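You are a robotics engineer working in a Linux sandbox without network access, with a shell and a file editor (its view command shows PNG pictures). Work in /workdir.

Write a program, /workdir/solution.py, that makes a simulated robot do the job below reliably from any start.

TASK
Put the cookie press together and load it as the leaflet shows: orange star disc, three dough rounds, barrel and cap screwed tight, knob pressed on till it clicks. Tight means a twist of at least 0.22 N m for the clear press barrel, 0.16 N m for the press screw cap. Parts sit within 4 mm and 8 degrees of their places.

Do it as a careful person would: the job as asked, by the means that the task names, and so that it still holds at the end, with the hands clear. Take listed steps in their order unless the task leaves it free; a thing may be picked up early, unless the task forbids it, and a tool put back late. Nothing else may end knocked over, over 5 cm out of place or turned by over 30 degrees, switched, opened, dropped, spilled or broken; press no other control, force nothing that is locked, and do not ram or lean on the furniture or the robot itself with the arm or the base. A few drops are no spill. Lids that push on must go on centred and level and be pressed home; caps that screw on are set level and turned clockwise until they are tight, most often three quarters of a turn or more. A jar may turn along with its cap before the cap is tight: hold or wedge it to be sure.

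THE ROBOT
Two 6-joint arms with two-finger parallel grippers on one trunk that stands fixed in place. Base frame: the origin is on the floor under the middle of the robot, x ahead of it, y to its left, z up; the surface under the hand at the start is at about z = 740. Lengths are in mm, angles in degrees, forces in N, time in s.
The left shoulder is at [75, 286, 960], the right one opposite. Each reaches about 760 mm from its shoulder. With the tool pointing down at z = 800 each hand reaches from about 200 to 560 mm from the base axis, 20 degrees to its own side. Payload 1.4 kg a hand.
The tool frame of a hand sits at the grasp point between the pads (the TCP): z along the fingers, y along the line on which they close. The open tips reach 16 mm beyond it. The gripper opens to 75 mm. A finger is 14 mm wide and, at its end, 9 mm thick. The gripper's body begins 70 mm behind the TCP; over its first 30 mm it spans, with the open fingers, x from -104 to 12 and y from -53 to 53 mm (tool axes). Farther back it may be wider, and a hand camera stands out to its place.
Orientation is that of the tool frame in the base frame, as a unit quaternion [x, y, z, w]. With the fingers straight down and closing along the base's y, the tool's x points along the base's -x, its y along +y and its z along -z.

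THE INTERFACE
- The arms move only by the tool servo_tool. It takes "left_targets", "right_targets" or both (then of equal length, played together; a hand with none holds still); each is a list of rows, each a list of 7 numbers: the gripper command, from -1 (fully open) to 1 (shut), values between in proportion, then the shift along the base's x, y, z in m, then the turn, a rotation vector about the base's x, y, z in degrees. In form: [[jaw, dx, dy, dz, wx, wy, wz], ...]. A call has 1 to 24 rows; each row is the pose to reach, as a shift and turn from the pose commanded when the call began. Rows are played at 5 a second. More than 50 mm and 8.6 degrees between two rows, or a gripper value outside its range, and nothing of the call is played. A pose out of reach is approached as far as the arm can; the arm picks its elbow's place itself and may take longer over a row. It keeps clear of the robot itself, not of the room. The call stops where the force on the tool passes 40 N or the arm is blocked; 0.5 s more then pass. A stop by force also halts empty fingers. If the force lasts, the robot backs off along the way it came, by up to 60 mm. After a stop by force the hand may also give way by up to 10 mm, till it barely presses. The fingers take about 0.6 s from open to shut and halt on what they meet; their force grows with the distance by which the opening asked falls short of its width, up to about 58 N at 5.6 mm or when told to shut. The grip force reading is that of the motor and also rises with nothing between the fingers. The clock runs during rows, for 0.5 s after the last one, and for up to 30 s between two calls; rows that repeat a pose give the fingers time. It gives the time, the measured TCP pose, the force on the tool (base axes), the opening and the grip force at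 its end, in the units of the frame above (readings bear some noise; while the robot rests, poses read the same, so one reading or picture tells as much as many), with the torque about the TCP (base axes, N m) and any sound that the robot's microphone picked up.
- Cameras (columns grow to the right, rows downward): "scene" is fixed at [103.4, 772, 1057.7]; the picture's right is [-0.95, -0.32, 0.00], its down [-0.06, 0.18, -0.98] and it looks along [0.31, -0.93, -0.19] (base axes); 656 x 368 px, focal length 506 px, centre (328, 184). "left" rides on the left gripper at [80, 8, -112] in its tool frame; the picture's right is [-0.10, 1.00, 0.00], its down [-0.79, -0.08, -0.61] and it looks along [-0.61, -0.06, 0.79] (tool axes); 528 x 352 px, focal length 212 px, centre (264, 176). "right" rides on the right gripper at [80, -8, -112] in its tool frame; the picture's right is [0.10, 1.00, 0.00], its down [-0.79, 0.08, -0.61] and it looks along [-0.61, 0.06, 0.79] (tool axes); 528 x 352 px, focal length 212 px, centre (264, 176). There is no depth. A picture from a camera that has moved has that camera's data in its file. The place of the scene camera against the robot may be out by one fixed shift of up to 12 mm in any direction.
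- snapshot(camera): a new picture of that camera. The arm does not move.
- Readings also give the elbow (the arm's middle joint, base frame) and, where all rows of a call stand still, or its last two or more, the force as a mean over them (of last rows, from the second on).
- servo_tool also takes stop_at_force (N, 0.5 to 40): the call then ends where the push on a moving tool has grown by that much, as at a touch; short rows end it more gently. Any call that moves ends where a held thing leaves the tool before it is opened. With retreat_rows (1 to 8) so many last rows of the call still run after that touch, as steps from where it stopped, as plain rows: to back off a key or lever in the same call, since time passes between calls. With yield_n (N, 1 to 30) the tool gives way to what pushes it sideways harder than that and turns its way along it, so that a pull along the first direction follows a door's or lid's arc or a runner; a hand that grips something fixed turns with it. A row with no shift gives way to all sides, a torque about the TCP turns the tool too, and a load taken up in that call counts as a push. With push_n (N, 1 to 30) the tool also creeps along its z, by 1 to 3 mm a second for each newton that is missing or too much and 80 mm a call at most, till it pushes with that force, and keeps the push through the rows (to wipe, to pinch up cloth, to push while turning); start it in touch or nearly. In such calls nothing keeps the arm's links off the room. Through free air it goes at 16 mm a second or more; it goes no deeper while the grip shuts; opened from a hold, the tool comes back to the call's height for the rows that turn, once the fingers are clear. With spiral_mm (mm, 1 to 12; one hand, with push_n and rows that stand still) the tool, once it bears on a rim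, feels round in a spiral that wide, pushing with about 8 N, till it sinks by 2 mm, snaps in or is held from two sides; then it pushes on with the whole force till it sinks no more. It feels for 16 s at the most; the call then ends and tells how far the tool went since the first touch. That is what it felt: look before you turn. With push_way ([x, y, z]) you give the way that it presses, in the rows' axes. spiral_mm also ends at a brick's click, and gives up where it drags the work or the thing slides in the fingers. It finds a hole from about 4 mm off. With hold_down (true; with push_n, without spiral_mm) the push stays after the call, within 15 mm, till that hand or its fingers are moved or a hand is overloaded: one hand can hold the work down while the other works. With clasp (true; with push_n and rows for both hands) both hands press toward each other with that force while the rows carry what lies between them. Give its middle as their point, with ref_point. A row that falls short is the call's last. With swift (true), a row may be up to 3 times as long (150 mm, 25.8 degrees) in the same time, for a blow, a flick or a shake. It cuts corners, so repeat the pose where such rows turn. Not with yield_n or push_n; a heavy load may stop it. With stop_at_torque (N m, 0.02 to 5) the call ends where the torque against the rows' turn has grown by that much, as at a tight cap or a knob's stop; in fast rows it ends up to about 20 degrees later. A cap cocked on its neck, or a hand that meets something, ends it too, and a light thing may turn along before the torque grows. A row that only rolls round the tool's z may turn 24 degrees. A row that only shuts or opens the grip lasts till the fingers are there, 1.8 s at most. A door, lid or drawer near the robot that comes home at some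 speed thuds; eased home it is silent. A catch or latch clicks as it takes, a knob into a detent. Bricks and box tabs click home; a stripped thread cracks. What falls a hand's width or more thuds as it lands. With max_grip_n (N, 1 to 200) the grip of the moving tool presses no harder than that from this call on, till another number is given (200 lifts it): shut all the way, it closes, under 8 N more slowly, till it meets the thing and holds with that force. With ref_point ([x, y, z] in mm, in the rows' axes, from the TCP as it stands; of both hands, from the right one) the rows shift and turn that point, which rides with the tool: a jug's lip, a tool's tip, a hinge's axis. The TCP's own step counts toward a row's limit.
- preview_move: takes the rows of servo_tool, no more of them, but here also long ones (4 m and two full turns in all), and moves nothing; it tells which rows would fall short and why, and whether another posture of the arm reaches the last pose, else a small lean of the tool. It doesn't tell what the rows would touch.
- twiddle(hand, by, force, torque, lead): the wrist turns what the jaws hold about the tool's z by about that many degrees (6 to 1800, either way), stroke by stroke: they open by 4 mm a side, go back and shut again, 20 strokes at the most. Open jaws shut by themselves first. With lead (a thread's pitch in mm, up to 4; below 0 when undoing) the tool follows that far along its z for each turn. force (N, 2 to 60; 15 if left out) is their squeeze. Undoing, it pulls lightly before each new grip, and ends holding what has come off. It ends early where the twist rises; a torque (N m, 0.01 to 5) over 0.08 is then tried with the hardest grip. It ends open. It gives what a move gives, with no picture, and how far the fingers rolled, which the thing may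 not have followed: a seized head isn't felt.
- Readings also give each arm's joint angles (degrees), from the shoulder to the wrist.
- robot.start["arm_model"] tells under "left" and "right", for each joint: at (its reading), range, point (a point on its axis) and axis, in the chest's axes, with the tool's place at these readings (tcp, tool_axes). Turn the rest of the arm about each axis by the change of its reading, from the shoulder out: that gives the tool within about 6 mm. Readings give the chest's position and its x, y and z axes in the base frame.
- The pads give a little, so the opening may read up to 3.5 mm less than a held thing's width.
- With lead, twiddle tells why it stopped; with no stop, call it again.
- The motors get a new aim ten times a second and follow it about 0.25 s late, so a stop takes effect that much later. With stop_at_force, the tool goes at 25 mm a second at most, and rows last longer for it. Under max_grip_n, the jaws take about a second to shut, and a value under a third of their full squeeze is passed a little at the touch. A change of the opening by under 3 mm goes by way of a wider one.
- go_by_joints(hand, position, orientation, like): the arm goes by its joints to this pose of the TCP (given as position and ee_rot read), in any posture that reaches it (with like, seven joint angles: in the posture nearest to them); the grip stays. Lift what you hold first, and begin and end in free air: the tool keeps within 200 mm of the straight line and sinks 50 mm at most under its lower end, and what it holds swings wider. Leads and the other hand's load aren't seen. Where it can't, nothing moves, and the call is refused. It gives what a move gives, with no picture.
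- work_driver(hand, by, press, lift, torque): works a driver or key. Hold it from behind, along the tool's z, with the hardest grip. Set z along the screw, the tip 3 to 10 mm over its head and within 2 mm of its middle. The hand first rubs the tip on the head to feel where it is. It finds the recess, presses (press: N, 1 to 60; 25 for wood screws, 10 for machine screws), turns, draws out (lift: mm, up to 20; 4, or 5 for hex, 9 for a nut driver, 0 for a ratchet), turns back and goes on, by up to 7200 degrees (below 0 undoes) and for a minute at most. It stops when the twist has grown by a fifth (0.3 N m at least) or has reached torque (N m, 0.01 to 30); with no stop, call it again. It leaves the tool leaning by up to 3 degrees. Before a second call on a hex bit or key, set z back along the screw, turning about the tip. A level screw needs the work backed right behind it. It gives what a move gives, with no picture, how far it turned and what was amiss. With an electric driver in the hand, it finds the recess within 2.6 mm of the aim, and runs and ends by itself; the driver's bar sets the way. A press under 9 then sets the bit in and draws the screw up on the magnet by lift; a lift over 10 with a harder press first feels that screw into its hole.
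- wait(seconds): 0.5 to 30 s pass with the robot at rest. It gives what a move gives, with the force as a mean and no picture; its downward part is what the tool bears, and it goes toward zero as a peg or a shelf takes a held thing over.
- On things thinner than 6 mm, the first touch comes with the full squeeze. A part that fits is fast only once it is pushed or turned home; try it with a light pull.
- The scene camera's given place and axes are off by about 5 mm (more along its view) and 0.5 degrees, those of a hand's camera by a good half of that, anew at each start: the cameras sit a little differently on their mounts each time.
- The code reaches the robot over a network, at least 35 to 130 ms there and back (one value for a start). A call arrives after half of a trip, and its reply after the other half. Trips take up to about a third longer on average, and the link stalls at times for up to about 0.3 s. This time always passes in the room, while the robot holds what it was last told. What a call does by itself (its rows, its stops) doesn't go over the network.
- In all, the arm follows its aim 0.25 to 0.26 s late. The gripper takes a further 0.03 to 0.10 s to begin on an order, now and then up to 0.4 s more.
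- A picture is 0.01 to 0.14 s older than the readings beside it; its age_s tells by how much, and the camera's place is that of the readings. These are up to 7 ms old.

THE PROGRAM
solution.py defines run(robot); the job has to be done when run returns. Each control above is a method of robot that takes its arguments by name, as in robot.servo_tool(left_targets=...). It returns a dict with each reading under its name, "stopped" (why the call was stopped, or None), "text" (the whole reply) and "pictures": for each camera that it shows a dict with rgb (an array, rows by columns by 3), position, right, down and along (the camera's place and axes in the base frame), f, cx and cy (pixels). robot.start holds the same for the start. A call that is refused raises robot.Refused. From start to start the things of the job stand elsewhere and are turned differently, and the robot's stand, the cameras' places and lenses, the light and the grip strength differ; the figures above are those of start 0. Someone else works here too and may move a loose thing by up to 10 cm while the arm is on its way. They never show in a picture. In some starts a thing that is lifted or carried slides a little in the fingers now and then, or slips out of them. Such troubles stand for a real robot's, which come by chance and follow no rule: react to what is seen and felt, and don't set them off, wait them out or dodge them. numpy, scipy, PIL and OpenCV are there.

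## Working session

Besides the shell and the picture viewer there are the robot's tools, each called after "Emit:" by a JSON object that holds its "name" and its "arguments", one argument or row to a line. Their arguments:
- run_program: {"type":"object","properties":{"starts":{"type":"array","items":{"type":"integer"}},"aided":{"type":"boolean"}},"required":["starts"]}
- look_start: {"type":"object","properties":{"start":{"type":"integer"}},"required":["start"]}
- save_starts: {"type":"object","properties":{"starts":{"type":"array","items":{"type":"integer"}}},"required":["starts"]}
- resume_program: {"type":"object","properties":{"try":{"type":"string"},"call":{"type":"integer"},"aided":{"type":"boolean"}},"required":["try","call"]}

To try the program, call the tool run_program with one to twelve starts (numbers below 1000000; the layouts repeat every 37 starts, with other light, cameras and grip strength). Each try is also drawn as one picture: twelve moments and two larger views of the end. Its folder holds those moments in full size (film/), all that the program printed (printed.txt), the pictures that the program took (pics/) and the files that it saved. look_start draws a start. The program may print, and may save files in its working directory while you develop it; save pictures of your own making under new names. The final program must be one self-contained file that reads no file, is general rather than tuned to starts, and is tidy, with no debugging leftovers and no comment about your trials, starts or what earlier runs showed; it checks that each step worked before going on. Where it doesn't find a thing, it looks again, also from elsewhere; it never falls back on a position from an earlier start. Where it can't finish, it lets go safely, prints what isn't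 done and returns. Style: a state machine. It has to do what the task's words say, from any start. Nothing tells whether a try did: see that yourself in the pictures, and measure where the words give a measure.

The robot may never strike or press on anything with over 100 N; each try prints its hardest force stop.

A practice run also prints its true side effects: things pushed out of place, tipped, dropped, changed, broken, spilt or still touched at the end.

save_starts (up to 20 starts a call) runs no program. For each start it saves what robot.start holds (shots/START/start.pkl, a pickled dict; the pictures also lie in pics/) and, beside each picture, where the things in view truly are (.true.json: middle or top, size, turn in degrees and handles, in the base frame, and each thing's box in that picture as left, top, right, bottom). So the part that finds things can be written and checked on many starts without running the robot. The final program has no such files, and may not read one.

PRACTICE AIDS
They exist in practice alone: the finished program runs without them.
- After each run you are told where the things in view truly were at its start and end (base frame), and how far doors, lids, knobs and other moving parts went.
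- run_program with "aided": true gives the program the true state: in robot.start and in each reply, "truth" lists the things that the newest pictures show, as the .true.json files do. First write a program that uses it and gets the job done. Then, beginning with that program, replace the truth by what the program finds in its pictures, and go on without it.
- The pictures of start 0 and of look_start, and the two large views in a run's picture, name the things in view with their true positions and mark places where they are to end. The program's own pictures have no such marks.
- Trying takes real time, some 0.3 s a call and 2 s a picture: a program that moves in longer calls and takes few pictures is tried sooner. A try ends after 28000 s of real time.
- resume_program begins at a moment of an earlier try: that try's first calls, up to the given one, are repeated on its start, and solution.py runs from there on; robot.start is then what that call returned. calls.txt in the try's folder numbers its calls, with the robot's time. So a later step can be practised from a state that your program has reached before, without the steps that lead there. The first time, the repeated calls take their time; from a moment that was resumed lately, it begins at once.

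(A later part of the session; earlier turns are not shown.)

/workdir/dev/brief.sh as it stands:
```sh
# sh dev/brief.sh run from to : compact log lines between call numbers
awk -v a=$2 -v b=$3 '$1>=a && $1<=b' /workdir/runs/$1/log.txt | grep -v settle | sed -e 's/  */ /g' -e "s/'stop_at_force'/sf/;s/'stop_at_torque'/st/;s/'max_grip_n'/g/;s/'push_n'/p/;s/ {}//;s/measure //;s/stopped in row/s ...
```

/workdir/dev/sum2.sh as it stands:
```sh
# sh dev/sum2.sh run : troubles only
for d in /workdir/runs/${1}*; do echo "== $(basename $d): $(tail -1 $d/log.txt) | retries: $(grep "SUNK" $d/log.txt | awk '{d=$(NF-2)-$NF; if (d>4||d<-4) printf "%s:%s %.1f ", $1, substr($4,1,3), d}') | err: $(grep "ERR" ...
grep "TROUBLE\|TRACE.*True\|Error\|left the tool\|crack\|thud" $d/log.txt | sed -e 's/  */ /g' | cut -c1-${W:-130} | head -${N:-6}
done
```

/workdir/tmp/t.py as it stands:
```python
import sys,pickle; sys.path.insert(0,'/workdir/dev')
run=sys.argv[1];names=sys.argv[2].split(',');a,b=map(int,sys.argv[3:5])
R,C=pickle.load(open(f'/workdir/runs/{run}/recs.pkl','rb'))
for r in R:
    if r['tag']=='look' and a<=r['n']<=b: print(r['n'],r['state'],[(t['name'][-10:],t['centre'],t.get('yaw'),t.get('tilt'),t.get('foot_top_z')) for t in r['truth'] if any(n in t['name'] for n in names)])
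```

Emit:
{"name": "run_program", "arguments": {
  "starts": [2,11,13,15,19,20,8,26,27,28,29,30],
  "aided": true
}}

```text
start 2: the program ran to its end; ended at 837 s after 502 calls; force stops 0; side effects: none; picture: runs/047_start2/film.png
truly, at the start (base frame, mm): press foot ring middle [522.0, 28.0, 752.0], turned -71.0 degrees; orange star disc middle [558.0, 171.0, 760.0], turned -90.0 degrees; cocoa dough round middle [410.0, -169.0, 752.0], turned -38.0 degrees; vanilla dough round middle [499.0, -175.0, 752.0], turned -98.0 degrees; cocoa dough round middle [435.0, 88.0, 752.0], turned 126.0 degrees; press plunger middle [744.0, 221.0, 785.0], turned 84.0 degrees; clear press barrel middle [676.0, 58.0, 787.0], turned 87.0 degrees; press screw cap middle [745.0, -153.0, 748.0], turned 110.0 degrees; red press knob middle [490.0, 244.0, 754.0], turned -20.0 degrees; yellow flower disc middle [478.0, 170.0, 760.0], turned -90.0 degrees; wooden disc rest middle [558.0, 171.0, 749.0], turned -90.0 degrees; brown carton middle [488.0, 414.0, 754.0], turned -86.0 degrees; small white board middle [563.0, -86.0, 743.0], turned -90.0 degrees; blue clover disc middle [638.0, 171.0, 760.0], turned -90.0 degrees; yellow carton middle [598.0, 414.0, 754.0], turned -95.0 degrees; clear square lid middle [533.0, -372.0, 760.0], turned -90.0 degrees
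truly, at the end (base frame, mm): press foot ring middle [462.0, 329.0, 752.0], turned -40.0 degrees; cocoa dough round middle [461.0, 328.0, 813.0], turned 13.0 degrees; vanilla dough round middle [462.0, 328.0, 789.0], turned -37.0 degrees; cocoa dough round middle [462.0, 329.0, 765.0], turned 157.0 degrees; press plunger middle [463.0, 328.0, 870.0], turned 93.0 degrees; clear press barrel middle [462.0, 329.0, 800.0], turned -81.0 degrees; press screw cap middle [462.0, 329.0, 845.0], turned -41.0 degrees; red press knob middle [463.0, 328.0, 919.0], turned 51.0 degrees; brown carton middle [488.0, 414.0, 754.0], turned -86.0 degrees; clear square lid middle [533.0, -372.0, 760.0], turned -90.0 degrees; yellow flower disc middle [478.0, 170.0, 760.0], turned -90.0 degrees; pink cookie mailer right front ear middle [471.0, 597.0, 741.0], turned to -0.0 degrees (shut 90.0, open 0.0); pink cookie mailer right inner wall middle [550.0, 523.0, 741.0], turned to -0.0 degrees (shut 90.0, open 0.0); pink cookie mailer right wall top middle [550.0, 554.0, 741.0], turned to -0.0 degrees (shut 90.0, open 0.0); yellow carton middle [598.0, 414.0, 754.0], turned -95.0 degrees; clear gift box middle [533.0, -572.0, 758.0], turned -90.0 degrees
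truly, parts that move: pink cookie mailer right inner wall turns from 90 (shut) to 0 (open) degrees: -0 at the start, -0 to -0 on the way, -0 at the end; pink cookie mailer right front ear turns from 90 (shut) to 0 (open) degrees: -0 at the start, -0 to -0 on the way, -0 at the end; pink cookie mailer right wall top turns from 90 (shut) to 0 (open) degrees: -0 at the start, -0 to -0 on the way, -0 at the end
done 8 t 836.7 cpu 65

start 11: the program ran to its end; ended at 812 s after 474 calls; force stops 0; side effects: none; picture: runs/047_start11/film.png
truly, at the start (base frame, mm): press foot ring middle [357.0, -200.0, 752.0], turned 7.0 degrees; orange star disc middle [415.0, 55.0, 760.0], turned -90.0 degrees; cocoa dough round middle [271.0, -58.0, 755.0], turned -35.0 degrees; vanilla dough round middle [260.0, -175.0, 752.0], turned 175.0 degrees; cocoa dough round middle [607.0, 10.0, 752.0], turned 177.0 degrees; press plunger middle [257.0, 109.0, 785.0], turned -109.0 degrees; clear press barrel middle [470.0, 169.0, 787.0], turned -37.0 degrees; press screw cap middle [523.0, -177.0, 748.0], turned -172.0 degrees; red press knob middle [580.0, 89.0, 754.0], turned 138.0 degrees; yellow flower disc middle [335.0, 55.0, 760.0], turned -90.0 degrees; wooden disc rest middle [415.0, 55.0, 749.0], turned -90.0 degrees; brown carton middle [288.0, 314.0, 754.0], turned -86.0 degrees; blue clover disc middle [495.0, 56.0, 760.0], turned -90.0 degrees; small white board middle [398.0, -51.0, 743.0], turned -78.0 degrees; yellow carton middle [398.0, 314.0, 754.0], turned -95.0 degrees; green carton middle [508.0, 314.0, 754.0], turned -87.0 degrees
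truly, at the end (base frame, mm): press foot ring middle [431.0, -147.0, 752.0], turned 10.0 degrees; cocoa dough round middle [432.0, -147.0, 765.0], turned -65.0 degrees; vanilla dough round middle [432.0, -147.0, 789.0], turned 156.0 degrees; cocoa dough round middle [432.0, -146.0, 813.0], turned 123.0 degrees; press plunger middle [432.0, -148.0, 870.0], turned -159.0 degrees; clear press barrel middle [431.0, -147.0, 800.0], turned 84.0 degrees; press screw cap middle [431.0, -147.0, 845.0], turned 6.0 degrees; red press knob middle [431.0, -148.0, 919.0], turned 97.0 degrees; brown carton middle [288.0, 314.0, 754.0], turned -86.0 degrees; clear square lid middle [333.0, -472.0, 760.0], turned -90.0 degrees; pink cookie mailer right inner wall middle [350.0, 423.0, 741.0], turned to -0.0 degrees (shut 90.0, open 0.0); pink cookie mailer right wall top middle [350.0, 454.0, 741.0], turned to -0.0 degrees (shut 90.0, open 0.0); pink cookie mailer right outer wall middle [350.0, 486.0, 741.0], turned to -0.0 degrees (shut 90.0, open 0.0); yellow carton middle [398.0, 314.0, 754.0], turned -95.0 degrees; pink cookie mailer right back ear middle [429.0, 497.0, 741.0], turned to 0.0 degrees (shut 90.0, open 0.0); pink cookie mailer middle [350.0, 609.0, 741.0], turned -90.0 degrees
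truly, parts that move: pink cookie mailer right inner wall turns from 90 (shut) to 0 (open) degrees: -0 at the start, -0 to -0 on the way, -0 at the end; pink cookie mailer right wall top turns from 90 (shut) to 0 (open) degrees: -0 at the start, -0 to -0 on the way, -0 at the end; pink cookie mailer right outer wall turns from 90 (shut) to 0 (open) degrees: -0 at the start, -0 to -0 on the way, -0 at the end; pink cookie mailer right back ear turns from 90 (shut) to 0 (open) degrees: 0 at the start, 0 to 0 on the way, 0 at the end; pink cookie mailer right front ear turns from 90 (shut) to 0 (open) degrees: -0 at the start, -0 to -0 on the way, -0 at the end; pink cookie mailer front wall turns from 90 (shut) to 0 (open) degrees: 0 at the start, 0 to 0 on the way, 0 at the end
done 8 t 811.6 cpu 65

start 13: the program ran to its end; ended at 840 s after 494 calls; force stops 0; side effects: none; picture: runs/047_start13/film.png
truly, at the start (base frame, mm): press foot ring middle [509.0, 322.0, 752.0], turned -71.0 degrees; orange star disc middle [467.0, 201.0, 760.0], turned -84.0 degrees; cocoa dough round middle [476.0, -114.0, 752.0], turned -10.0 degrees; vanilla dough round middle [431.0, -7.0, 758.0], turned -111.0 degrees; cocoa dough round middle [626.0, 171.0, 752.0], turned 68.0 degrees; press plunger middle [515.0, 114.0, 785.0], turned 119.0 degrees; clear press barrel middle [426.0, 94.0, 787.0], turned 40.0 degrees; press screw cap middle [686.0, -106.0, 748.0], turned 154.0 degrees; red press knob middle [689.0, 344.0, 754.0], turned -126.0 degrees; yellow flower disc middle [388.0, 192.0, 760.0], turned -84.0 degrees; wooden disc rest middle [467.0, 201.0, 749.0], turned -84.0 degrees; brown carton middle [388.0, 464.0, 754.0], turned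 -86.0 degrees; small white board middle [504.0, -15.0, 743.0], turned -100.0 degrees; blue clover disc middle [547.0, 210.0, 760.0], turned -84.0 degrees; yellow carton middle [498.0, 464.0, 754.0], turned -95.0 degrees; clear square lid middle [433.0, -322.0, 760.0], turned -90.0 degrees
truly, at the end (base frame, mm): press foot ring middle [369.0, -83.0, 752.0], turned -179.0 degrees; cocoa dough round middle [370.0, -82.0, 765.0], turned -5.0 degrees; vanilla dough round middle [368.0, -82.0, 789.0], turned -106.0 degrees; cocoa dough round middle [370.0, -83.0, 813.0], turned 48.0 degrees; press plunger middle [369.0, -83.0, 870.0], turned 82.0 degrees; clear press barrel middle [369.0, -83.0, 800.0], turned 90.0 degrees; press screw cap middle [369.0, -83.0, 845.0], turned -60.0 degrees; red press knob middle [369.0, -83.0, 919.0], turned -115.0 degrees; clear square lid middle [433.0, -322.0, 760.0], turned -90.0 degrees; clear gift box middle [433.0, -522.0, 758.0], turned -90.0 degrees; yellow flower disc middle [388.0, 192.0, 760.0], turned -84.0 degrees; yellow carton middle [498.0, 464.0, 754.0], turned -95.0 degrees; wooden disc rest middle [467.0, 201.0, 749.0], turned -84.0 degrees; red divider strip middle [566.0, -427.0, 760.0], turned -90.0 degrees; red divider strip middle [599.0, -427.0, 760.0], turned -90.0 degrees; blue clover disc middle [547.0, 210.0, 760.0], turned -84.0 degrees
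truly, parts that move: pink cookie mailer right inner wall turns from 90 (shut) to 0 (open) degrees: -0 at the start, -0 to -0 on the way, -0 at the end; pink cookie mailer right front ear turns from 90 (shut) to 0 (open) degrees: -0 at the start, -0 to -0 on the way, -0 at the end; pink cookie mailer right lid wing turns from 90 (shut) to 0 (open) degrees: 0 at the start, 0 to 0 on the way, 0 at the end
done 8 t 840.1 cpu 63

start 15: the program ran to its end; ended at 647 s after 391 calls; force stops 0; side effects: none; picture: runs/047_start15/film.png
truly, at the start (base frame, mm): press foot ring middle [510.0, -19.0, 752.0], turned -93.0 degrees; orange star disc middle [294.0, 49.0, 760.0], turned -84.0 degrees; cocoa dough round middle [530.0, -269.0, 752.0], turned -159.0 degrees; vanilla dough round middle [203.0, -80.0, 752.0], turned 127.0 degrees; cocoa dough round middle [239.0, -277.0, 752.0], turned 148.0 degrees; press plunger middle [280.0, -104.0, 785.0], turned 57.0 degrees; clear press barrel middle [410.0, 146.0, 787.0], turned 50.0 degrees; press screw cap middle [539.0, -147.0, 748.0], turned 144.0 degrees; red press knob middle [383.0, -88.0, 754.0], turned -90.0 degrees; yellow flower disc middle [214.0, 41.0, 760.0], turned -84.0 degrees; wooden disc rest middle [294.0, 49.0, 749.0], turned -84.0 degrees; small white board middle [313.0, -186.0, 743.0], turned -90.0 degrees; blue clover disc middle [373.0, 57.0, 760.0], turned -84.0 degrees; clear square lid middle [283.0, -472.0, 760.0], turned -90.0 degrees; brown carton middle [238.0, 314.0, 754.0], turned -86.0 degrees; yellow carton middle [348.0, 314.0, 754.0], turned -95.0 degrees
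truly, at the end (base frame, mm): press foot ring middle [342.0, -34.0, 752.0], turned 69.0 degrees; orange star disc middle [343.0, -33.0, 750.0], turned -48.0 degrees; cocoa dough round middle [530.0, -269.0, 752.0], turned -159.0 degrees; vanilla dough round middle [203.0, -80.0, 752.0], turned 127.0 degrees; cocoa dough round middle [239.0, -277.0, 752.0], turned 148.0 degrees; press plunger middle [280.0, -104.0, 785.0], turned 57.0 degrees; clear press barrel middle [294.0, 2.0, 768.0], turned 113.0 degrees; press screw cap middle [539.0, -147.0, 748.0], turned 144.0 degrees; red press knob middle [383.0, -88.0, 754.0], turned -90.0 degrees; clear square lid middle [283.0, -472.0, 760.0], turned -90.0 degrees; small white board middle [313.0, -186.0, 743.0], turned -90.0 degrees; red divider strip middle [416.0, -577.0, 760.0], turned -90.0 degrees; red divider strip middle [449.0, -577.0, 760.0], turned -90.0 degrees; clear gift box middle [283.0, -672.0, 758.0], turned -90.0 degrees; wooden strip rack middle [466.0, -577.0, 749.0], turned -90.0 degrees; red divider strip middle [482.0, -577.0, 760.0], turned -90.0 degrees
truly, parts that move: pink cookie mailer right inner wall turns from 90 (shut) to 0 (open) degrees: -0 at the start, -0 to -0 on the way, -0 at the end; pink cookie mailer right back ear turns from 90 (shut) to 0 (open) degrees: 0 at the start, 0 to 0 on the way, 0 at the end; pink cookie mailer right wall top turns from 90 (shut) to 0 (open) degrees: -0 at the start, -0 to -0 on the way, -0 at the end; pink cookie mailer right outer wall turns from 90 (shut) to 0 (open) degrees: -0 at the start, -0 to -0 on the way, -0 at the end; pink cookie mailer right lid wing turns from 90 (shut) to 0 (open) degrees: 0 at the start, 0 to 0 on the way,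 0 at the end; pink cookie mailer right front ear turns from 90 (shut) to 0 (open) degrees: -0 at the start, -0 to -0 on the way, -0 at the end
inspect: the barrel is nowhere to be seen
inspect: the barrel is nowhere to be seen
inspect: the barrel is nowhere to be seen
inspect: the barrel is nowhere to be seen
inspect: the barrel is nowhere to be seen
inspect: the barrel is nowhere to be seen
inspect: the barrel is nowhere to be seen
inspect: the barrel is nowhere to be seen
not done: barrel, cocoa round, vanilla round, cocoa round, plunger, cap, knob
done 1 t 647.0 cpu 91

start 19: the program ran to its end; ended at 808 s after 498 calls; force stops 0; side effects: none; picture: runs/047_start19/film.png
truly, at the start (base frame, mm): press foot ring middle [487.0, 123.0, 752.0], turned 85.0 degrees; orange star disc middle [433.0, 204.0, 760.0], turned -88.0 degrees; cocoa dough round middle [478.0, 28.0, 758.0], turned -51.0 degrees; vanilla dough round middle [307.0, 14.0, 755.0], turned 79.0 degrees; cocoa dough round middle [383.0, -36.0, 756.0], turned -176.0 degrees; press plunger middle [542.0, -123.0, 785.0], turned -175.0 degrees; clear press barrel middle [485.0, 307.0, 787.0], turned 28.0 degrees; press screw cap middle [625.0, 11.0, 748.0], turned -172.0 degrees; red press knob middle [609.0, 181.0, 754.0], turned 72.0 degrees; clear square lid middle [383.0, -322.0, 760.0], turned -90.0 degrees; clear gift box middle [383.0, -522.0, 758.0], turned -90.0 degrees; yellow flower disc middle [353.0, 201.0, 760.0], turned -88.0 degrees; red divider strip middle [516.0, -427.0, 760.0], turned -90.0 degrees; wooden disc rest middle [433.0, 204.0, 749.0], turned -88.0 degrees; red divider strip middle [549.0, -427.0, 760.0], turned -90.0 degrees; blue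 clover disc middle [513.0, 206.0, 760.0], turned -88.0 degrees
truly, at the end (base frame, mm): press foot ring middle [322.0, -94.0, 752.0], turned 67.0 degrees; cocoa dough round middle [323.0, -94.0, 813.0], turned -63.0 degrees; vanilla dough round middle [321.0, -93.0, 789.0], turned 7.0 degrees; cocoa dough round middle [323.0, -93.0, 765.0], turned -170.0 degrees; press plunger middle [321.0, -94.0, 870.0], turned -165.0 degrees; clear press barrel middle [322.0, -94.0, 800.0], turned 74.0 degrees; press screw cap middle [322.0, -94.0, 845.0], turned 53.0 degrees; red press knob middle [321.0, -94.0, 919.0], turned 24.0 degrees; clear square lid middle [383.0, -322.0, 760.0], turned -90.0 degrees; clear gift box middle [383.0, -522.0, 758.0], turned -90.0 degrees; yellow flower disc middle [353.0, 201.0, 760.0], turned -88.0 degrees; wooden disc rest middle [433.0, 204.0, 749.0], turned -88.0 degrees; red divider strip middle [516.0, -427.0, 760.0], turned -90.0 degrees; red divider strip middle [549.0, -427.0, 760.0], turned -90.0 degrees; blue clover disc middle [513.0, 206.0, 760.0], turned -88.0 degrees; wooden strip rack middle [566.0, -427.0, 749.0], turned -90.0 degrees
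truly, parts that move: pink cookie mailer right inner wall turns from 90 (shut) to 0 (open) degrees: -0 at the start, -0 to -0 on the way, -0 at the end; pink cookie mailer right front ear turns from 90 (shut) to 0 (open) degrees: -0 at the start, -0 to -0 on the way, -0 at the end; pink cookie mailer right wall top turns from 90 (shut) to 0 (open) degrees: -0 at the start, -0 to -0 on the way, -0 at the end
done 8 t 807.8 cpu 64

start 20: the program ran to its end; ended at 833 s after 503 calls; force stops 0; side effects: none; picture: runs/047_start20/film.png
truly, at the start (base frame, mm): press foot ring middle [463.0, 9.0, 752.0], turned -116.0 degrees; orange star disc middle [418.0, 105.0, 760.0], turned -91.0 degrees; cocoa dough round middle [441.0, -204.0, 752.0], turned -12.0 degrees; vanilla dough round middle [464.0, -86.0, 756.0], turned -148.0 degrees; cocoa dough round middle [362.0, 237.0, 752.0], turned 165.0 degrees; press plunger middle [647.0, 41.0, 785.0], turned 117.0 degrees; clear press barrel middle [352.0, -28.0, 787.0], turned 129.0 degrees; press screw cap middle [657.0, -155.0, 748.0], turned 32.0 degrees; red press knob middle [433.0, 176.0, 754.0], turned 58.0 degrees; yellow flower disc middle [338.0, 106.0, 760.0], turned -91.0 degrees; clear square lid middle [383.0, -422.0, 760.0], turned -90.0 degrees; brown carton middle [338.0, 364.0, 754.0], turned -86.0 degrees; wooden disc rest middle [418.0, 105.0, 749.0], turned -91.0 degrees; yellow carton middle [448.0, 364.0, 754.0], turned -95.0 degrees; blue clover disc middle [498.0, 104.0, 760.0], turned -91.0 degrees; clear gift box middle [383.0, -622.0, 758.0], turned -90.0 degrees
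truly, at the end (base frame, mm): press foot ring middle [293.0, 12.0, 752.0], turned 58.0 degrees; cocoa dough round middle [292.0, 13.0, 765.0], turned 18.0 degrees; vanilla dough round middle [294.0, 11.0, 789.0], turned -128.0 degrees; cocoa dough round middle [293.0, 11.0, 813.0], turned 111.0 degrees; press plunger middle [293.0, 11.0, 870.0], turned 80.0 degrees; clear press barrel middle [293.0, 12.0, 800.0], turned -73.0 degrees; press screw cap middle [293.0, 12.0, 845.0], turned -119.0 degrees; red press knob middle [293.0, 11.0, 919.0], turned 70.0 degrees; brown carton middle [338.0, 364.0, 754.0], turned -86.0 degrees; clear square lid middle [383.0, -422.0, 760.0], turned -90.0 degrees; yellow carton middle [448.0, 364.0, 754.0], turned -95.0 degrees; clear gift box middle [383.0, -622.0, 758.0], turned -90.0 degrees; yellow flower disc middle [338.0, 106.0, 760.0], turned -91.0 degrees; red divider strip middle [516.0, -527.0, 760.0], turned -90.0 degrees; green carton middle [558.0, 364.0, 754.0], turned -87.0 degrees; small white board middle [413.0, -136.0, 743.0], turned -90.0 degrees
truly, parts that move: pink cookie mailer right inner wall turns from 90 (shut) to 0 (open) degrees: -0 at the start, -0 to -0 on the way, -0 at the end; pink cookie mailer right wall top turns from 90 (shut) to 0 (open) degrees: -0 at the start, -0 to -0 on the way, -0 at the end; pink cookie mailer right front ear turns from 90 (shut) to 0 (open) degrees: -0 at the start, -0 to -0 on the way, -0 at the end; pink cookie mailer right outer wall turns from 90 (shut) to 0 (open) degrees: -0 at the start, -0 to -0 on the way, -0 at the end; pink cookie mailer front wall turns from 90 (shut) to 0 (open) degrees: 0 at the start, 0 to 0 on the way, 0 at the end; pink cookie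 mailer right back ear turns from 90 (shut) to 0 (open) degrees: 0 at the start, 0 to 0 on the way, 0 at the end
done 8 t 833.2 cpu 69

start 8: the program ran to its end; ended at 806 s after 465 calls; force stops 0; side effects: none; picture: runs/047_start8/film.png
truly, at the start (base frame, mm): press foot ring middle [373.0, 22.0, 752.0], turned -59.0 degrees; orange star disc middle [368.0, 164.0, 760.0], turned -90.0 degrees; cocoa dough round middle [348.0, -170.0, 752.0], turned -156.0 degrees; vanilla dough round middle [532.0, 210.0, 752.0], turned 35.0 degrees; cocoa dough round middle [241.0, -112.0, 756.0], turned -117.0 degrees; press plunger middle [562.0, -65.0, 785.0], turned -94.0 degrees; clear press barrel middle [523.0, -151.0, 787.0], turned 97.0 degrees; press screw cap middle [253.0, 22.0, 748.0], turned 48.0 degrees; red press knob middle [459.0, 32.0, 754.0], turned 176.0 degrees; brown carton middle [288.0, 414.0, 754.0], turned -86.0 degrees; small white board middle [363.0, -86.0, 743.0], turned -90.0 degrees; yellow carton middle [398.0, 414.0, 754.0], turned -95.0 degrees; pink cookie mailer right inner wall middle [350.0, 523.0, 741.0], turned to -0.0 degrees (shut 90.0, open 0.0); pink cookie mailer right wall top middle [350.0, 554.0, 741.0], turned to -0.0 degrees (shut 90.0, open 0.0); pink cookie mailer right front ear middle [271.0, 597.0, 741.0], turned to -0.0 degrees (shut 90.0, open 0.0); pink cookie mailer right outer wall middle [350.0, 586.0, 741.0], turned to -0.0 degrees (shut 90.0, open 0.0)
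truly, at the end (base frame, mm): press foot ring middle [370.0, 10.0, 752.0], turned -59.0 degrees; cocoa dough round middle [369.0, 9.0, 765.0], turned -163.0 degrees; vanilla dough round middle [370.0, 8.0, 789.0], turned 2.0 degrees; cocoa dough round middle [371.0, 10.0, 813.0], turned -97.0 degrees; press plunger middle [370.0, 10.0, 870.0], turned -72.0 degrees; clear press barrel middle [370.0, 10.0, 800.0], turned -66.0 degrees; press screw cap middle [370.0, 10.0, 845.0], turned -119.0 degrees; red press knob middle [370.0, 10.0, 919.0], turned 166.0 degrees; clear square lid middle [333.0, -372.0, 760.0], turned -90.0 degrees; yellow carton middle [398.0, 414.0, 754.0], turned -95.0 degrees; clear gift box middle [333.0, -572.0, 758.0], turned -90.0 degrees; yellow flower disc middle [288.0, 164.0, 760.0], turned -90.0 degrees; red divider strip middle [466.0, -477.0, 760.0], turned -90.0 degrees; wooden disc rest middle [368.0, 164.0, 749.0], turned -90.0 degrees; green carton middle [508.0, 414.0, 754.0], turned -87.0 degrees; red divider strip middle [499.0, -477.0, 760.0], turned -90.0 degrees
truly, parts that move: pink cookie mailer right inner wall turns from 90 (shut) to 0 (open) degrees: -0 at the start, -0 to -0 on the way, -0 at the end; pink cookie mailer right wall top turns from 90 (shut) to 0 (open) degrees: -0 at the start, -0 to -0 on the way, -0 at the end; pink cookie mailer right front ear turns from 90 (shut) to 0 (open) degrees: -0 at the start, -0 to -0 on the way, -0 at the end; pink cookie mailer right outer wall turns from 90 (shut) to 0 (open) degrees: -0 at the start, -0 to -0 on the way, -0 at the end
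feel_disc: the disc doesn't lie flat
done 8 t 806.3 cpu 62

start 26: the program ran to its end; ended at 763 s after 461 calls; force stops 0; side effects: none; picture: runs/047_start26/film.png
truly, at the start (base frame, mm): press foot ring middle [376.0, 24.0, 752.0], turned 25.0 degrees; orange star disc middle [383.0, 138.0, 760.0], turned -86.0 degrees; cocoa dough round middle [235.0, 39.0, 752.0], turned 70.0 degrees; vanilla dough round middle [539.0, 66.0, 752.0], turned -3.0 degrees; cocoa dough round middle [279.0, -127.0, 755.0], turned 37.0 degrees; press plunger middle [564.0, 155.0, 785.0], turned 62.0 degrees; clear press barrel middle [378.0, 314.0, 787.0], turned 172.0 degrees; press screw cap middle [573.0, -56.0, 748.0], turned 75.0 degrees; red press knob middle [456.0, 218.0, 754.0], turned -81.0 degrees; small white board middle [349.0, -79.0, 743.0], turned -92.0 degrees; yellow flower disc middle [303.0, 133.0, 760.0], turned -86.0 degrees; wooden disc rest middle [383.0, 138.0, 749.0], turned -86.0 degrees; blue clover disc middle [463.0, 144.0, 760.0], turned -86.0 degrees; brown carton middle [288.0, 414.0, 754.0], turned -86.0 degrees; yellow carton middle [398.0, 414.0, 754.0], turned -95.0 degrees; green carton middle [508.0, 414.0, 754.0], turned -87.0 degrees
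truly, at the end (base frame, mm): press foot ring middle [364.0, 25.0, 752.0], turned 25.0 degrees; cocoa dough round middle [364.0, 26.0, 813.0], turned 74.0 degrees; vanilla dough round middle [363.0, 25.0, 789.0], turned -61.0 degrees; cocoa dough round middle [364.0, 26.0, 765.0], turned 42.0 degrees; press plunger middle [364.0, 26.0, 870.0], turned 34.0 degrees; clear press barrel middle [364.0, 25.0, 800.0], turned -59.0 degrees; press screw cap middle [364.0, 25.0, 845.0], turned -89.0 degrees; red press knob middle [364.0, 26.0, 919.0], turned -128.0 degrees; brown carton middle [288.0, 414.0, 754.0], turned -86.0 degrees; clear square lid middle [333.0, -372.0, 760.0], turned -90.0 degrees; yellow carton middle [398.0, 414.0, 754.0], turned -95.0 degrees; pink cookie mailer right inner wall middle [350.0, 523.0, 741.0], turned to -0.0 degrees (shut 90.0, open 0.0); clear gift box middle [333.0, -572.0, 758.0], turned -90.0 degrees; pink cookie mailer right wall top middle [350.0, 554.0, 741.0], turned to -0.0 degrees (shut 90.0, open 0.0); pink cookie mailer right front ear middle [271.0, 597.0, 741.0], turned to -0.0 degrees (shut 90.0, open 0.0); red divider strip middle [466.0, -477.0, 760.0], turned -90.0 degrees
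truly, parts that move: pink cookie mailer right inner wall turns from 90 (shut) to 0 (open) degrees: -0 at the start, -0 to -0 on the way, -0 at the end; pink cookie mailer right wall top turns from 90 (shut) to 0 (open) degrees: -0 at the start, -0 to -0 on the way, -0 at the end; pink cookie mailer right outer wall turns from 90 (shut) to 0 (open) degrees: -0 at the start, -0 to -0 on the way, -0 at the end; pink cookie mailer right front ear turns from 90 (shut) to 0 (open) degrees: -0 at the start, -0 to -0 on the way, -0 at the end
relocate: the left hand lost its load
done 8 t 762.7 cpu 61

start 27: the program ran to its end; ended at 786 s after 451 calls; force stops 0; side effects: none; picture: runs/047_start27/film.png
truly, at the start (base frame, mm): press foot ring middle [596.0, -136.0, 752.0], turned 42.0 degrees; orange star disc middle [494.0, 77.0, 760.0], turned -88.0 degrees; cocoa dough round middle [291.0, -104.0, 756.0], turned -109.0 degrees; vanilla dough round middle [384.0, -32.0, 752.0], turned -77.0 degrees; cocoa dough round middle [354.0, -225.0, 752.0], turned 139.0 degrees; press plunger middle [580.0, -51.0, 785.0], turned -169.0 degrees; clear press barrel middle [468.0, 178.0, 787.0], turned -165.0 degrees; press screw cap middle [503.0, -265.0, 748.0], turned 117.0 degrees; red press knob middle [320.0, -3.0, 754.0], turned -52.0 degrees; yellow flower disc middle [414.0, 74.0, 760.0], turned -88.0 degrees; small white board middle [415.0, -127.0, 743.0], turned -86.0 degrees; wooden disc rest middle [494.0, 77.0, 749.0], turned -88.0 degrees; clear square lid middle [383.0, -422.0, 760.0], turned -90.0 degrees; blue clover disc middle [574.0, 80.0, 760.0], turned -88.0 degrees; brown carton middle [338.0, 364.0, 754.0], turned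 -86.0 degrees; yellow carton middle [448.0, 364.0, 754.0], turned -95.0 degrees
truly, at the end (base frame, mm): press foot ring middle [326.0, 80.0, 752.0], turned 58.0 degrees; cocoa dough round middle [325.0, 79.0, 765.0], turned -101.0 degrees; vanilla dough round middle [325.0, 81.0, 789.0], turned -77.0 degrees; cocoa dough round middle [327.0, 80.0, 813.0], turned -107.0 degrees; press plunger middle [325.0, 80.0, 870.0], turned -146.0 degrees; clear press barrel middle [326.0, 80.0, 800.0], turned -22.0 degrees; press screw cap middle [326.0, 80.0, 845.0], turned -26.0 degrees; red press knob middle [325.0, 80.0, 919.0], turned -69.0 degrees; clear square lid middle [383.0, -422.0, 760.0], turned -90.0 degrees; yellow carton middle [448.0, 364.0, 754.0], turned -95.0 degrees; clear gift box middle [383.0, -622.0, 758.0], turned -90.0 degrees; red divider strip middle [516.0, -527.0, 760.0], turned -90.0 degrees; green carton middle [558.0, 364.0, 754.0], turned -87.0 degrees; small white board middle [415.0, -127.0, 743.0], turned -86.0 degrees; red divider strip middle [549.0, -527.0, 760.0], turned -90.0 degrees; yellow flower disc middle [414.0, 74.0, 760.0], turned -88.0 degrees
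truly, parts that move: pink cookie mailer right inner wall turns from 90 (shut) to 0 (open) degrees: -0 at the start, -0 to -0 on the way, -0 at the end; pink cookie mailer right wall top turns from 90 (shut) to 0 (open) degrees: -0 at the start, -0 to -0 on the way, -0 at the end; pink cookie mailer right front ear turns from 90 (shut) to 0 (open) degrees: -0 at the start, -0 to -0 on the way, -0 at the end; pink cookie mailer right outer wall turns from 90 (shut) to 0 (open) degrees: -0 at the start, -0 to -0 on the way, -0 at the end; pink cookie mailer front wall turns from 90 (shut) to 0 (open) degrees: 0 at the start, 0 to 0 on the way, 0 at the end; pink cookie mailer right lid wing turns from 90 (shut) to 0 (open) degrees: 0 at the start, 0 to 0 on the way, 0 at the end
done 8 t 786.0 cpu 58

start 28: the program ran to its end; ended at 775 s after 475 calls; force stops 0; side effects: none; picture: runs/047_start28/film.png
truly, at the start (base frame, mm): press foot ring middle [541.0, -35.0, 752.0], turned -79.0 degrees; orange star disc middle [369.0, 182.0, 760.0], turned -57.0 degrees; cocoa dough round middle [415.0, -133.0, 752.0], turned 63.0 degrees; vanilla dough round middle [284.0, 57.0, 752.0], turned -93.0 degrees; cocoa dough round middle [361.0, -4.0, 758.0], turned -100.0 degrees; press plunger middle [509.0, -118.0, 785.0], turned -49.0 degrees; clear press barrel middle [339.0, -133.0, 787.0], turned 13.0 degrees; press screw cap middle [573.0, 143.0, 748.0], turned 93.0 degrees; red press knob middle [557.0, 328.0, 754.0], turned -131.0 degrees; brown carton middle [288.0, 464.0, 754.0], turned -86.0 degrees; yellow carton middle [398.0, 464.0, 754.0], turned -95.0 degrees; pink cookie mailer right inner wall middle [350.0, 573.0,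 741.0], turned to -0.0 degrees (shut 90.0, open 0.0); pink cookie mailer right wall top middle [350.0, 604.0, 741.0], turned to -0.0 degrees (shut 90.0, open 0.0); small white board middle [352.0, -37.0, 743.0], turned -85.0 degrees; pink cookie mailer right front ear middle [271.0, 647.0, 741.0], turned to -0.0 degrees (shut 90.0, open 0.0); pink cookie mailer right outer wall middle [350.0, 636.0, 741.0], turned to -0.0 degrees (shut 90.0, open 0.0)
truly, at the end (base frame, mm): press foot ring middle [397.0, 64.0, 752.0], turned -65.0 degrees; cocoa dough round middle [399.0, 63.0, 813.0], turned 49.0 degrees; vanilla dough round middle [398.0, 65.0, 789.0], turned -65.0 degrees; cocoa dough round middle [398.0, 64.0, 765.0], turned -65.0 degrees; press plunger middle [397.0, 64.0, 870.0], turned -30.0 degrees; clear press barrel middle [397.0, 64.0, 800.0], turned -160.0 degrees; press screw cap middle [397.0, 64.0, 845.0], turned -110.0 degrees; red press knob middle [397.0, 64.0, 919.0], turned -150.0 degrees; brown carton middle [288.0, 464.0, 754.0], turned -86.0 degrees; clear square lid middle [333.0, -322.0, 760.0], turned -90.0 degrees; clear gift box middle [333.0, -522.0, 758.0], turned -90.0 degrees; yellow carton middle [398.0, 464.0, 754.0], turned -95.0 degrees; pink cookie mailer right inner wall middle [350.0, 573.0, 741.0], turned to -0.0 degrees (shut 90.0, open 0.0); red divider strip middle [466.0, -427.0, 760.0], turned -90.0 degrees; yellow flower disc middle [302.0, 138.0, 760.0], turned -57.0 degrees; wooden disc rest middle [369.0, 182.0, 749.0], turned -57.0 degrees
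truly, parts that move: pink cookie mailer right inner wall turns from 90 (shut) to 0 (open) degrees: -0 at the start, -0 to -0 on the way, -0 at the end; pink cookie mailer right wall top turns from 90 (shut) to 0 (open) degrees: -0 at the start, -0 to -0 on the way, -0 at the end; pink cookie mailer right front ear turns from 90 (shut) to 0 (open) degrees: -0 at the start, -0 to -0 on the way, -0 at the end; pink cookie mailer right outer wall turns from 90 (shut) to 0 (open) degrees: -0 at the start, -0 to -0 on the way, -0 at the end
relocate: the right hand lost its load
done 8 t 775.1 cpu 60

start 29: the program ran to its end; ended at 490 s after 304 calls; force stops 0; side effects: none; picture: runs/047_start29/film.png
truly, at the start (base frame, mm): press foot ring middle [318.0, -229.0, 752.0], turned -6.0 degrees; orange star disc middle [337.0, 121.0, 760.0], turned -86.0 degrees; cocoa dough round middle [339.0, -79.0, 758.0], turned -177.0 degrees; vanilla dough round middle [540.0, -177.0, 752.0], turned 20.0 degrees; cocoa dough round middle [240.0, 205.0, 752.0], turned 59.0 degrees; press plunger middle [546.0, -26.0, 785.0], turned -101.0 degrees; clear press barrel middle [283.0, 21.0, 787.0], turned 38.0 degrees; press screw cap middle [444.0, 8.0, 748.0], turned -72.0 degrees; red press knob middle [419.0, 262.0, 754.0], turned 22.0 degrees; yellow flower disc middle [257.0, 115.0, 760.0], turned -86.0 degrees; wooden disc rest middle [337.0, 121.0, 749.0], turned -86.0 degrees; small white board middle [382.0, -112.0, 743.0], turned -101.0 degrees; blue clover disc middle [417.0, 127.0, 760.0], turned -86.0 degrees; yellow carton middle [348.0, 364.0, 754.0], turned -95.0 degrees; brown carton middle [238.0, 364.0, 754.0], turned -86.0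 degrees; green carton middle [458.0, 364.0, 754.0], turned -87.0 degrees
truly, at the end (base frame, mm): press foot ring middle [230.0, -99.0, 769.0], turned 30.0 degrees; orange star disc middle [337.0, 121.0, 760.0], turned -86.0 degrees; cocoa dough round middle [339.0, -79.0, 758.0], turned -177.0 degrees; vanilla dough round middle [540.0, -177.0, 752.0], turned 20.0 degrees; cocoa dough round middle [240.0, 205.0, 752.0], turned 59.0 degrees; press plunger middle [546.0, -26.0, 785.0], turned -101.0 degrees; clear press barrel middle [283.0, 21.0, 787.0], turned 38.0 degrees; press screw cap middle [444.0, 8.0, 748.0], turned -72.0 degrees; red press knob middle [419.0, 262.0, 754.0], turned 22.0 degrees; brown carton middle [238.0, 364.0, 754.0], turned -86.0 degrees; clear square lid middle [283.0, -422.0, 760.0], turned -90.0 degrees; yellow carton middle [348.0, 364.0, 754.0], turned -95.0 degrees; pink cookie mailer right inner wall middle [300.0, 473.0, 741.0], turned to -0.0 degrees (shut 90.0, open 0.0); pink cookie mailer right wall top middle [300.0, 504.0, 741.0], turned to -0.0 degrees (shut 90.0, open 0.0); pink cookie mailer right outer wall middle [300.0, 536.0, 741.0], turned to -0.0 degrees (shut 90.0, open 0.0); pink cookie mailer right back ear middle [379.0, 547.0, 741.0], turned to 0.0 degrees (shut 90.0, open 0.0)
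truly, parts that move: pink cookie mailer right inner wall turns from 90 (shut) to 0 (open) degrees: -0 at the start, -0 to -0 on the way, -0 at the end; pink cookie mailer right wall top turns from 90 (shut) to 0 (open) degrees: -0 at the start, -0 to -0 on the way, -0 at the end; pink cookie mailer right outer wall turns from 90 (shut) to 0 (open) degrees: -0 at the start, -0 to -0 on the way, -0 at the end; pink cookie mailer right front ear turns from 90 (shut) to 0 (open) degrees: -0 at the start, -0 to -0 on the way, -0 at the end; pink cookie mailer right back ear turns from 90 (shut) to 0 (open) degrees: 0 at the start, 0 to 0 on the way, 0 at the end
place_ring: the right hand lost its load
place_ring: the ring is nowhere to be seen
recover: the ring is nowhere to be seen
recover: the ring is nowhere to be seen
recover: the ring is nowhere to be seen
recover: the ring is nowhere to be seen
recover: the ring is nowhere to be seen
recover: the ring is nowhere to be seen
not done: orange disc, barrel, cocoa round, vanilla round, cocoa round, plunger, cap, knob
done 0 t 489.5 cpu 77

start 30: the program ran to its end; ended at 675 s after 400 calls; force stops 0; side effects: none; picture: runs/047_start30/film.png
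truly, at the start (base frame, mm): press foot ring middle [295.0, 42.0, 752.0], turned -68.0 degrees; orange star disc middle [350.0, 138.0, 760.0], turned -88.0 degrees; cocoa dough round middle [495.0, 39.0, 752.0], turned -31.0 degrees; vanilla dough round middle [397.0, 10.0, 752.0], turned -77.0 degrees; cocoa dough round middle [281.0, -49.0, 758.0], turned -90.0 degrees; press plunger middle [353.0, -175.0, 785.0], turned -94.0 degrees; clear press barrel middle [462.0, 219.0, 787.0], turned -111.0 degrees; press screw cap middle [560.0, -140.0, 748.0], turned -63.0 degrees; red press knob middle [562.0, 60.0, 754.0], turned -99.0 degrees; small white board middle [363.0, -86.0, 743.0], turned -90.0 degrees; yellow flower disc middle [270.0, 135.0, 760.0], turned -88.0 degrees; wooden disc rest middle [350.0, 138.0, 749.0], turned -88.0 degrees; blue clover disc middle [430.0, 141.0, 760.0], turned -88.0 degrees; brown carton middle [288.0, 414.0, 754.0], turned -86.0 degrees; yellow carton middle [398.0, 414.0, 754.0], turned -95.0 degrees; clear square lid middle [333.0, -372.0, 760.0], turned -90.0 degrees
truly, at the end (base frame, mm): press foot ring middle [293.0, 32.0, 752.0], turned -80.0 degrees; cocoa dough round middle [293.0, 32.0, 765.0], turned 46.0 degrees; vanilla dough round middle [293.0, 32.0, 789.0], turned -95.0 degrees; cocoa dough round middle [293.0, 32.0, 813.0], turned -94.0 degrees; press plunger middle [293.0, 33.0, 870.0], turned -73.0 degrees; clear press barrel middle [293.0, 32.0, 800.0], turned 11.0 degrees; press screw cap middle [293.0, 32.0, 845.0], turned -142.0 degrees; red press knob middle [293.0, 33.0, 919.0], turned -122.0 degrees; brown carton middle [288.0, 414.0, 754.0], turned -86.0 degrees; clear square lid middle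 [333.0, -372.0, 760.0], turned -90.0 degrees; yellow carton middle [398.0, 414.0, 754.0], turned -95.0 degrees; clear gift box middle [333.0, -572.0, 758.0], turned -90.0 degrees; red divider strip middle [466.0, -477.0, 760.0], turned -90.0 degrees; yellow flower disc middle [270.0, 135.0, 760.0], turned -88.0 degrees; green carton middle [508.0, 414.0, 754.0], turned -87.0 degrees; red divider strip middle [499.0, -477.0, 760.0], turned -90.0 degrees
truly, parts that move: pink cookie mailer right inner wall turns from 90 (shut) to 0 (open) degrees: -0 at the start, -0 to -0 on the way, -0 at the end; pink cookie mailer right wall top turns from 90 (shut) to 0 (open) degrees: -0 at the start, -0 to -0 on the way, -0 at the end; pink cookie mailer right outer wall turns from 90 (shut) to 0 (open) degrees: -0 at the start, -0 to -0 on the way, -0 at the end; pink cookie mailer right front ear turns from 90 (shut) to 0 (open) degrees: -0 at the start, -0 to -0 on the way, -0 at the end
done 8 t 674.7 cpu 53
```

```bash
cd /workdir; N=4 sh dev/sum2.sh 047; echo; sh dev/brief.sh 047_start29 0 60 170 | head -30
```

```text
== 047_start11: 474 t812 END 8 | retries: 243:coc -4.3 287:coc -4.1  | err: 
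36 t70 TRACE ring True [ 437.3 -223.5 740. ] true [433, -225, 752] y8 T0 z740
== 047_start13: 494 t840 END 8 | retries:  | err: 
212 t378 . r {} tcp [354.9 -84.2 863.7] yaw36 F [ 0. -0.5 1.1] Tz 0.0 w 63.9 {'heard': 'thud'}
== 047_start15: 391 t647 END 1 | retries: 113:bar 6.4 117:bar 6.5  | err: 
153 t255 TROUBLE the barrel is nowhere to be seen
185 t307 TROUBLE the barrel is nowhere to be seen
196 t325 TRACE press True [331.8 -36.1 740. ] true [342, -34, 752] y69 T0 z740
227 t374 TROUBLE the barrel is nowhere to be seen
== 047_start19: 498 t808 END 8 | retries: 116:bar 6.0  | err: 
203 t351 TRACE cocoa round True [ 397.6 -121.2 740. ] true [398, -123, 752] y-172 T0 z740
246 t407 . r {} tcp [320.2 -89.7 862.4] yaw39 F [ 0.8 0. -0.2] Tz 0.0 w 64.4 {'heard': 'thud'}
== 047_start2: 502 t837 END 8 | retries:  | err: 
362 t595 TRACE cap True [ 697.9 -151.9 740. ] true [685, -164, 748] y110 T0 z740
== 047_start20: 503 t833 END 8 | retries: 69:ora -4.9  | err: 60:ora(2.5,0.5,-4.1)p18 
== 047_start26: 461 t763 END 8 | retries:  | err: 
172 t301 . l {} foot [225.1 36.8 792.2] yaw-58 F [-1.9 4.4 -0.2] Tz -0.01 w 18.5 stopped in row 1 (left hand): the held thing left
172 t301 TROUBLE the left hand lost its load
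== 047_start27: 451 t786 END 8 | retries: 220:coc -4.6 249:van -4.5 276:coc -6.5  | err: 
419 t740 TRACE knob True [383.6 -20.8 740. ] true [386, -19, 754] y-59 T0 z740
== 047_start28: 475 t775 END 8 | retries: 71:ora -5.2 182:pre -4.7  | err: 
215 t364 . r {} foot [ 287.5 -120.9 782.1] yaw38 F [-0.4 -0.9 -0.1] Tz -0.01 w 19.2 stopped in row 11 (right hand): the held thing
215 t364 TROUBLE the right hand lost its load
== 047_start29: 304 t490 END 0 | retries: 58:rin 73.6  | err: 
38 t72 . r {} foot [ 321.9 -228.3 791.5] yaw15 F [-0.5 0.1 0.9] Tz 0.0 w 14.5 stopped in row 4 (right hand): the held thing left t
38 t72 TROUBLE the right hand lost its load
91 t146 TROUBLE the ring is nowhere to be seen
121 t195 TROUBLE the ring is nowhere to be seen
== 047_start30: 400 t675 END 8 | retries: 48:ora -4.1  | err: 
== 047_start8: 465 t806 END 8 | retries:  | err: 365:cap(3.0,-0.1,-1.1)p-0 
74 t131 TROUBLE the disc doesn't lie flat
255 t450 . r {} tcp [360.7 19. 861.8] yaw17 F [-1.1 -1.5 0.2] Tz -0.04 w 64.4 {'heard': 'thud'}

0 t0 SURVEY orange disc
30 t44 PLACE_RING orange disc
32 t63 ring True q0.44 [ 322.3 -229.8 740. ] moved [-0.2 -0.4 0. ] true [318, -229, 752] y-6 T0 z740 
35 t69 . r {g: 40} tcp [ 321.9 -229.4 762.4] yaw15 F [ 0.6 -0.3 -0.3] Tz 0.0 w 56.6 
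38 t72 . r foot [ 321.9 -228.3 791.5] yaw15 F [-0.5 0.1 0.9] Tz 0.0 w 14.5 stop 4 (right hand): the held thing left the tool; the commanded pose is now the 
38 t72 TROUBLE the right hand lost its load
38 t72 RECOVER orange disc
43 t77 ring True q0.43 [ 321.6 -228.2 740. ] moved [ 0.1 -0.3 0. ] true [317, -228, 752] y1 T0 z740 
45 t78 ring True q0.46 [ 321.3 -227.8 740. ] moved [-0.2 0.1 0. ] true [317, -228, 752] y1 T0 z740 
45 t78 PLACE_RING orange disc
47 t80 ring True q0.47 [ 321.6 -227.3 740. ] moved [-0.1 0.4 0. ] true [317, -228, 752] y1 T0 z740 
51 t87 . r {g: 40} tcp [ 324.2 -225.9 764. ] yaw15 F [1.3 0.5 0.5] Tz -0.03 w 54.9 
56 t94 LOAD [ 1.2 0.3 31. ] d [-0.6 0.3 7. ] pitch -3.9 d-4.1 w 55.0 true [218, -86, 825] y97 T5 z810
58 t96 . r {p: 5.0} foot [223.5 -85. 813.6] yaw112 F [ 0.7 0.2 -0.1] Tz 0.01 w 55.0 
58 t96 SUNK ring to 73.6 want 0
```

```bash
cd /workdir; grep -n "FETCH barrel" runs/047_start15/log.txt; sh dev/brief.sh 047_start15 95 150 170 | head -50
```

```text
33:94 t164 FETCH barrel
98 t174 barrel True q0.51 [400.9 143.9 740. ] moved [-0.4 0.6 0. ] true [410, 146, 787] y50 T0 z740 
101 t179 . l {g: 200} tcp [400. 144.1 828.3] yaw-24 F [ 2.7 -1. 1.6] Tz -0.01 w 46.8 
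104 t182 LINE_UP barrel
106 t185 press True q0.41 [333.3 -36. 740. ] moved [ 0.7 -0.1 0. ] true [342, -34, 752] y69 T0 z740 ERR bar l out -0.7 side -0.7 z 0.2 pitch 1 T0
111 t193 INSERT barrel
112 t194 . l {p: 5.0} foot [334.3 -37.3 764.2] yaw-51 F [ 1.6 -1.5 2.4] Tz -0.03 w 46.8 
113 t195 . l {p: 5.0} foot [334.3 -37.5 763.9] yaw-51 F [ 0.8 -1.6 3.1] Tz -0.03 w 46.8 
113 t195 SUNK barrel to 23.9 want 17.5
114 t197 . l foot [333.9 -37. 782. ] yaw-51 F [-0.8 0.2 -0.9] Tz -0.02 w 46.8 
116 t200 . l {p: 5.0} foot [334.7 -38.2 764.3] yaw-51 F [-0.3 -0.5 0.8] Tz 0.01 w 46.8 
117 t201 . l {p: 5.0} foot [334.7 -38.4 764. ] yaw-51 F [ 2. -2.5 2.7] Tz 0.01 w 46.8 
117 t201 SUNK barrel to 24.0 want 17.5
118 t202 . l foot [334.2 -38.5 764.1] yaw-51 F [-2.1 4.5 0.4] Tz 0.0 w 46.8 
119 t203 . l tcp [333.5 -37. 852.6] yaw-51 F [ 0.9 -0.7 0. ] Tz -0.01 w 72.5 
120 t205 . l tcp [333.3 -36.9 900.4] yaw-51 F [ 2.8 -3.2 0.9] Tz 0.0 w 72.5 
120 t205 INSPECT barrel
123 t208 press False q0.20 [333.3 -36. 740. ] moved [0. 0. 0.] true [342, -34, 752] y69 T0 z740 
123 t208 press True q0.34 [332.4 -35.5 740. ] moved [0.1 0.2 0. ] true [342, -34, 752] y69 T0 z740 
127 t214 TRACE barrel False [332.4 -35.5 740. ] true [295, -2, 782] y67 T103 z738
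129 t218 TRACE barrel False [332.4 -35.5 740. ] true [295, -2, 782] y67 T103 z738
131 t221 TRACE barrel False [332.4 -35.5 740. ] true [295, -2, 782] y67 T103 z738
133 t224 TRACE barrel False [332.4 -35.5 740. ] true [295, -2, 782] y67 T103 z738
135 t228 TRACE barrel False [332.4 -35.5 740. ] true [295, -2, 782] y67 T103 z738
137 t230 TRACE barrel False [332.4 -35.5 740. ] true [295, -2, 782] y67 T103 z738
141 t236 TRACE barrel False [332.4 -35.5 740. ] true [295, -2, 782] y67 T103 z738
143 t239 TRACE barrel False [332.4 -35.5 740. ] true [295, -2, 782] y67 T103 z738
145 t243 TRACE barrel False [332.4 -35.5 740. ] true [295, -2, 782] y67 T103 z738
147 t246 TRACE barrel False [332.4 -35.5 740. ] true [295, -2, 782] y67 T103 z738
149 t249 TRACE barrel False [332.4 -35.5 740. ] true [295, -2, 782] y67 T103 z738
```

```bash
cd /workdir; sh dev/brief.sh 047_start29 56 66 170; grep settle runs/047_start15/log.txt | sed -n 1,12p | cut -c1-120; python3 tmp/t.py 047_start15 "barrel,foot ring,orange" 96 124; python3 dev/show.py 047_start15 106 115 123
```

```text
56 t94 LOAD [ 1.2 0.3 31. ] d [-0.6 0.3 7. ] pitch -3.9 d-4.1 w 55.0 true [218, -86, 825] y97 T5 z810
58 t96 . r {p: 5.0} foot [223.5 -85. 813.6] yaw112 F [ 0.7 0.2 -0.1] Tz 0.01 w 55.0 
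58 t96 SUNK ring to 73.6 want 0
62 t100 ring False q0.03 [223.5 -85. 740. ] moved [0. 0. 0.] true [230, -99, 769] y30 T90 z729 
62 t100 TRACE ring False [223.5 -85. 740. ] true [230, -99, 769] y30 T90 z729
66 t106 TRACE ring False [223.5 -85. 740. ] true [230, -99, 769] y30 T90 z729
34 t71   settle [-0.4 -0.1 -1.1] -> [-0.4 -0.1 -1.1] 0 calls
54 t105   settle [-1.  -0.8 -2. ] -> [-0.2  0.3 -0.5] 1 calls
65 t122   settle [-2.   0.1 -0.7] -> [-0.1 -1.3  0. ] 4 calls
100 t177   settle [-1.1 -0.4  0.2] -> [-1.1 -0.4  0.2] 0 calls
111 t193   settle [-1.5 -0.4  1.5] -> [-0.1 -0.3 -0.5] 4 calls
98 fetch [(' foot ring', [342.0, -34.0, 752.0], 69.0, 0, [740.0, 764.0]), (' star disc', [344.0, -33.0, 750.0], -48.0, 0, [748.0, 753.0]), ('ess barrel', [410.0, 146.0, 787.0], 50.0, 0, [740.0, 835.0])]
102 fetch [(' foot ring', [342.0, -34.0, 752.0], 69.0, 0, [740.0, 764.0]), (' star disc', [344.0, -33.0, 750.0], -48.0, 0, [748.0, 753.0]), ('ess barrel', [409.0, 146.0, 788.0], 50.0, 0, [740.0, 835.0])]
106 line_up [(' foot ring', [342.0, -34.0, 752.0], 69.0, 0, [740.0, 764.0]), (' star disc', [344.0, -33.0, 750.0], -48.0, 0, [748.0, 753.0]), ('ess barrel', [342.0, -35.0, 841.0], 24.0, 0, [793.0, 888.0])]
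115 insert [(' foot ring', [342.0, -34.0, 752.0], 69.0, 0, [740.0, 764.0]), (' star disc', [344.0, -33.0, 750.0], -48.0, 0, [748.0, 753.0]), ('ess barrel', [345.0, -35.0, 829.0], 24.0, 0, [781.0, 876.0])]
123 inspect [(' foot ring', [342.0, -34.0, 752.0], 69.0, 0, [740.0, 764.0]), (' star disc', [344.0, -33.0, 750.0], -48.0, 0, [748.0, 753.0]), ('ess barrel', [295.0, -2.0, 782.0], 67.0, 103, [738.0, 825.0])]
```

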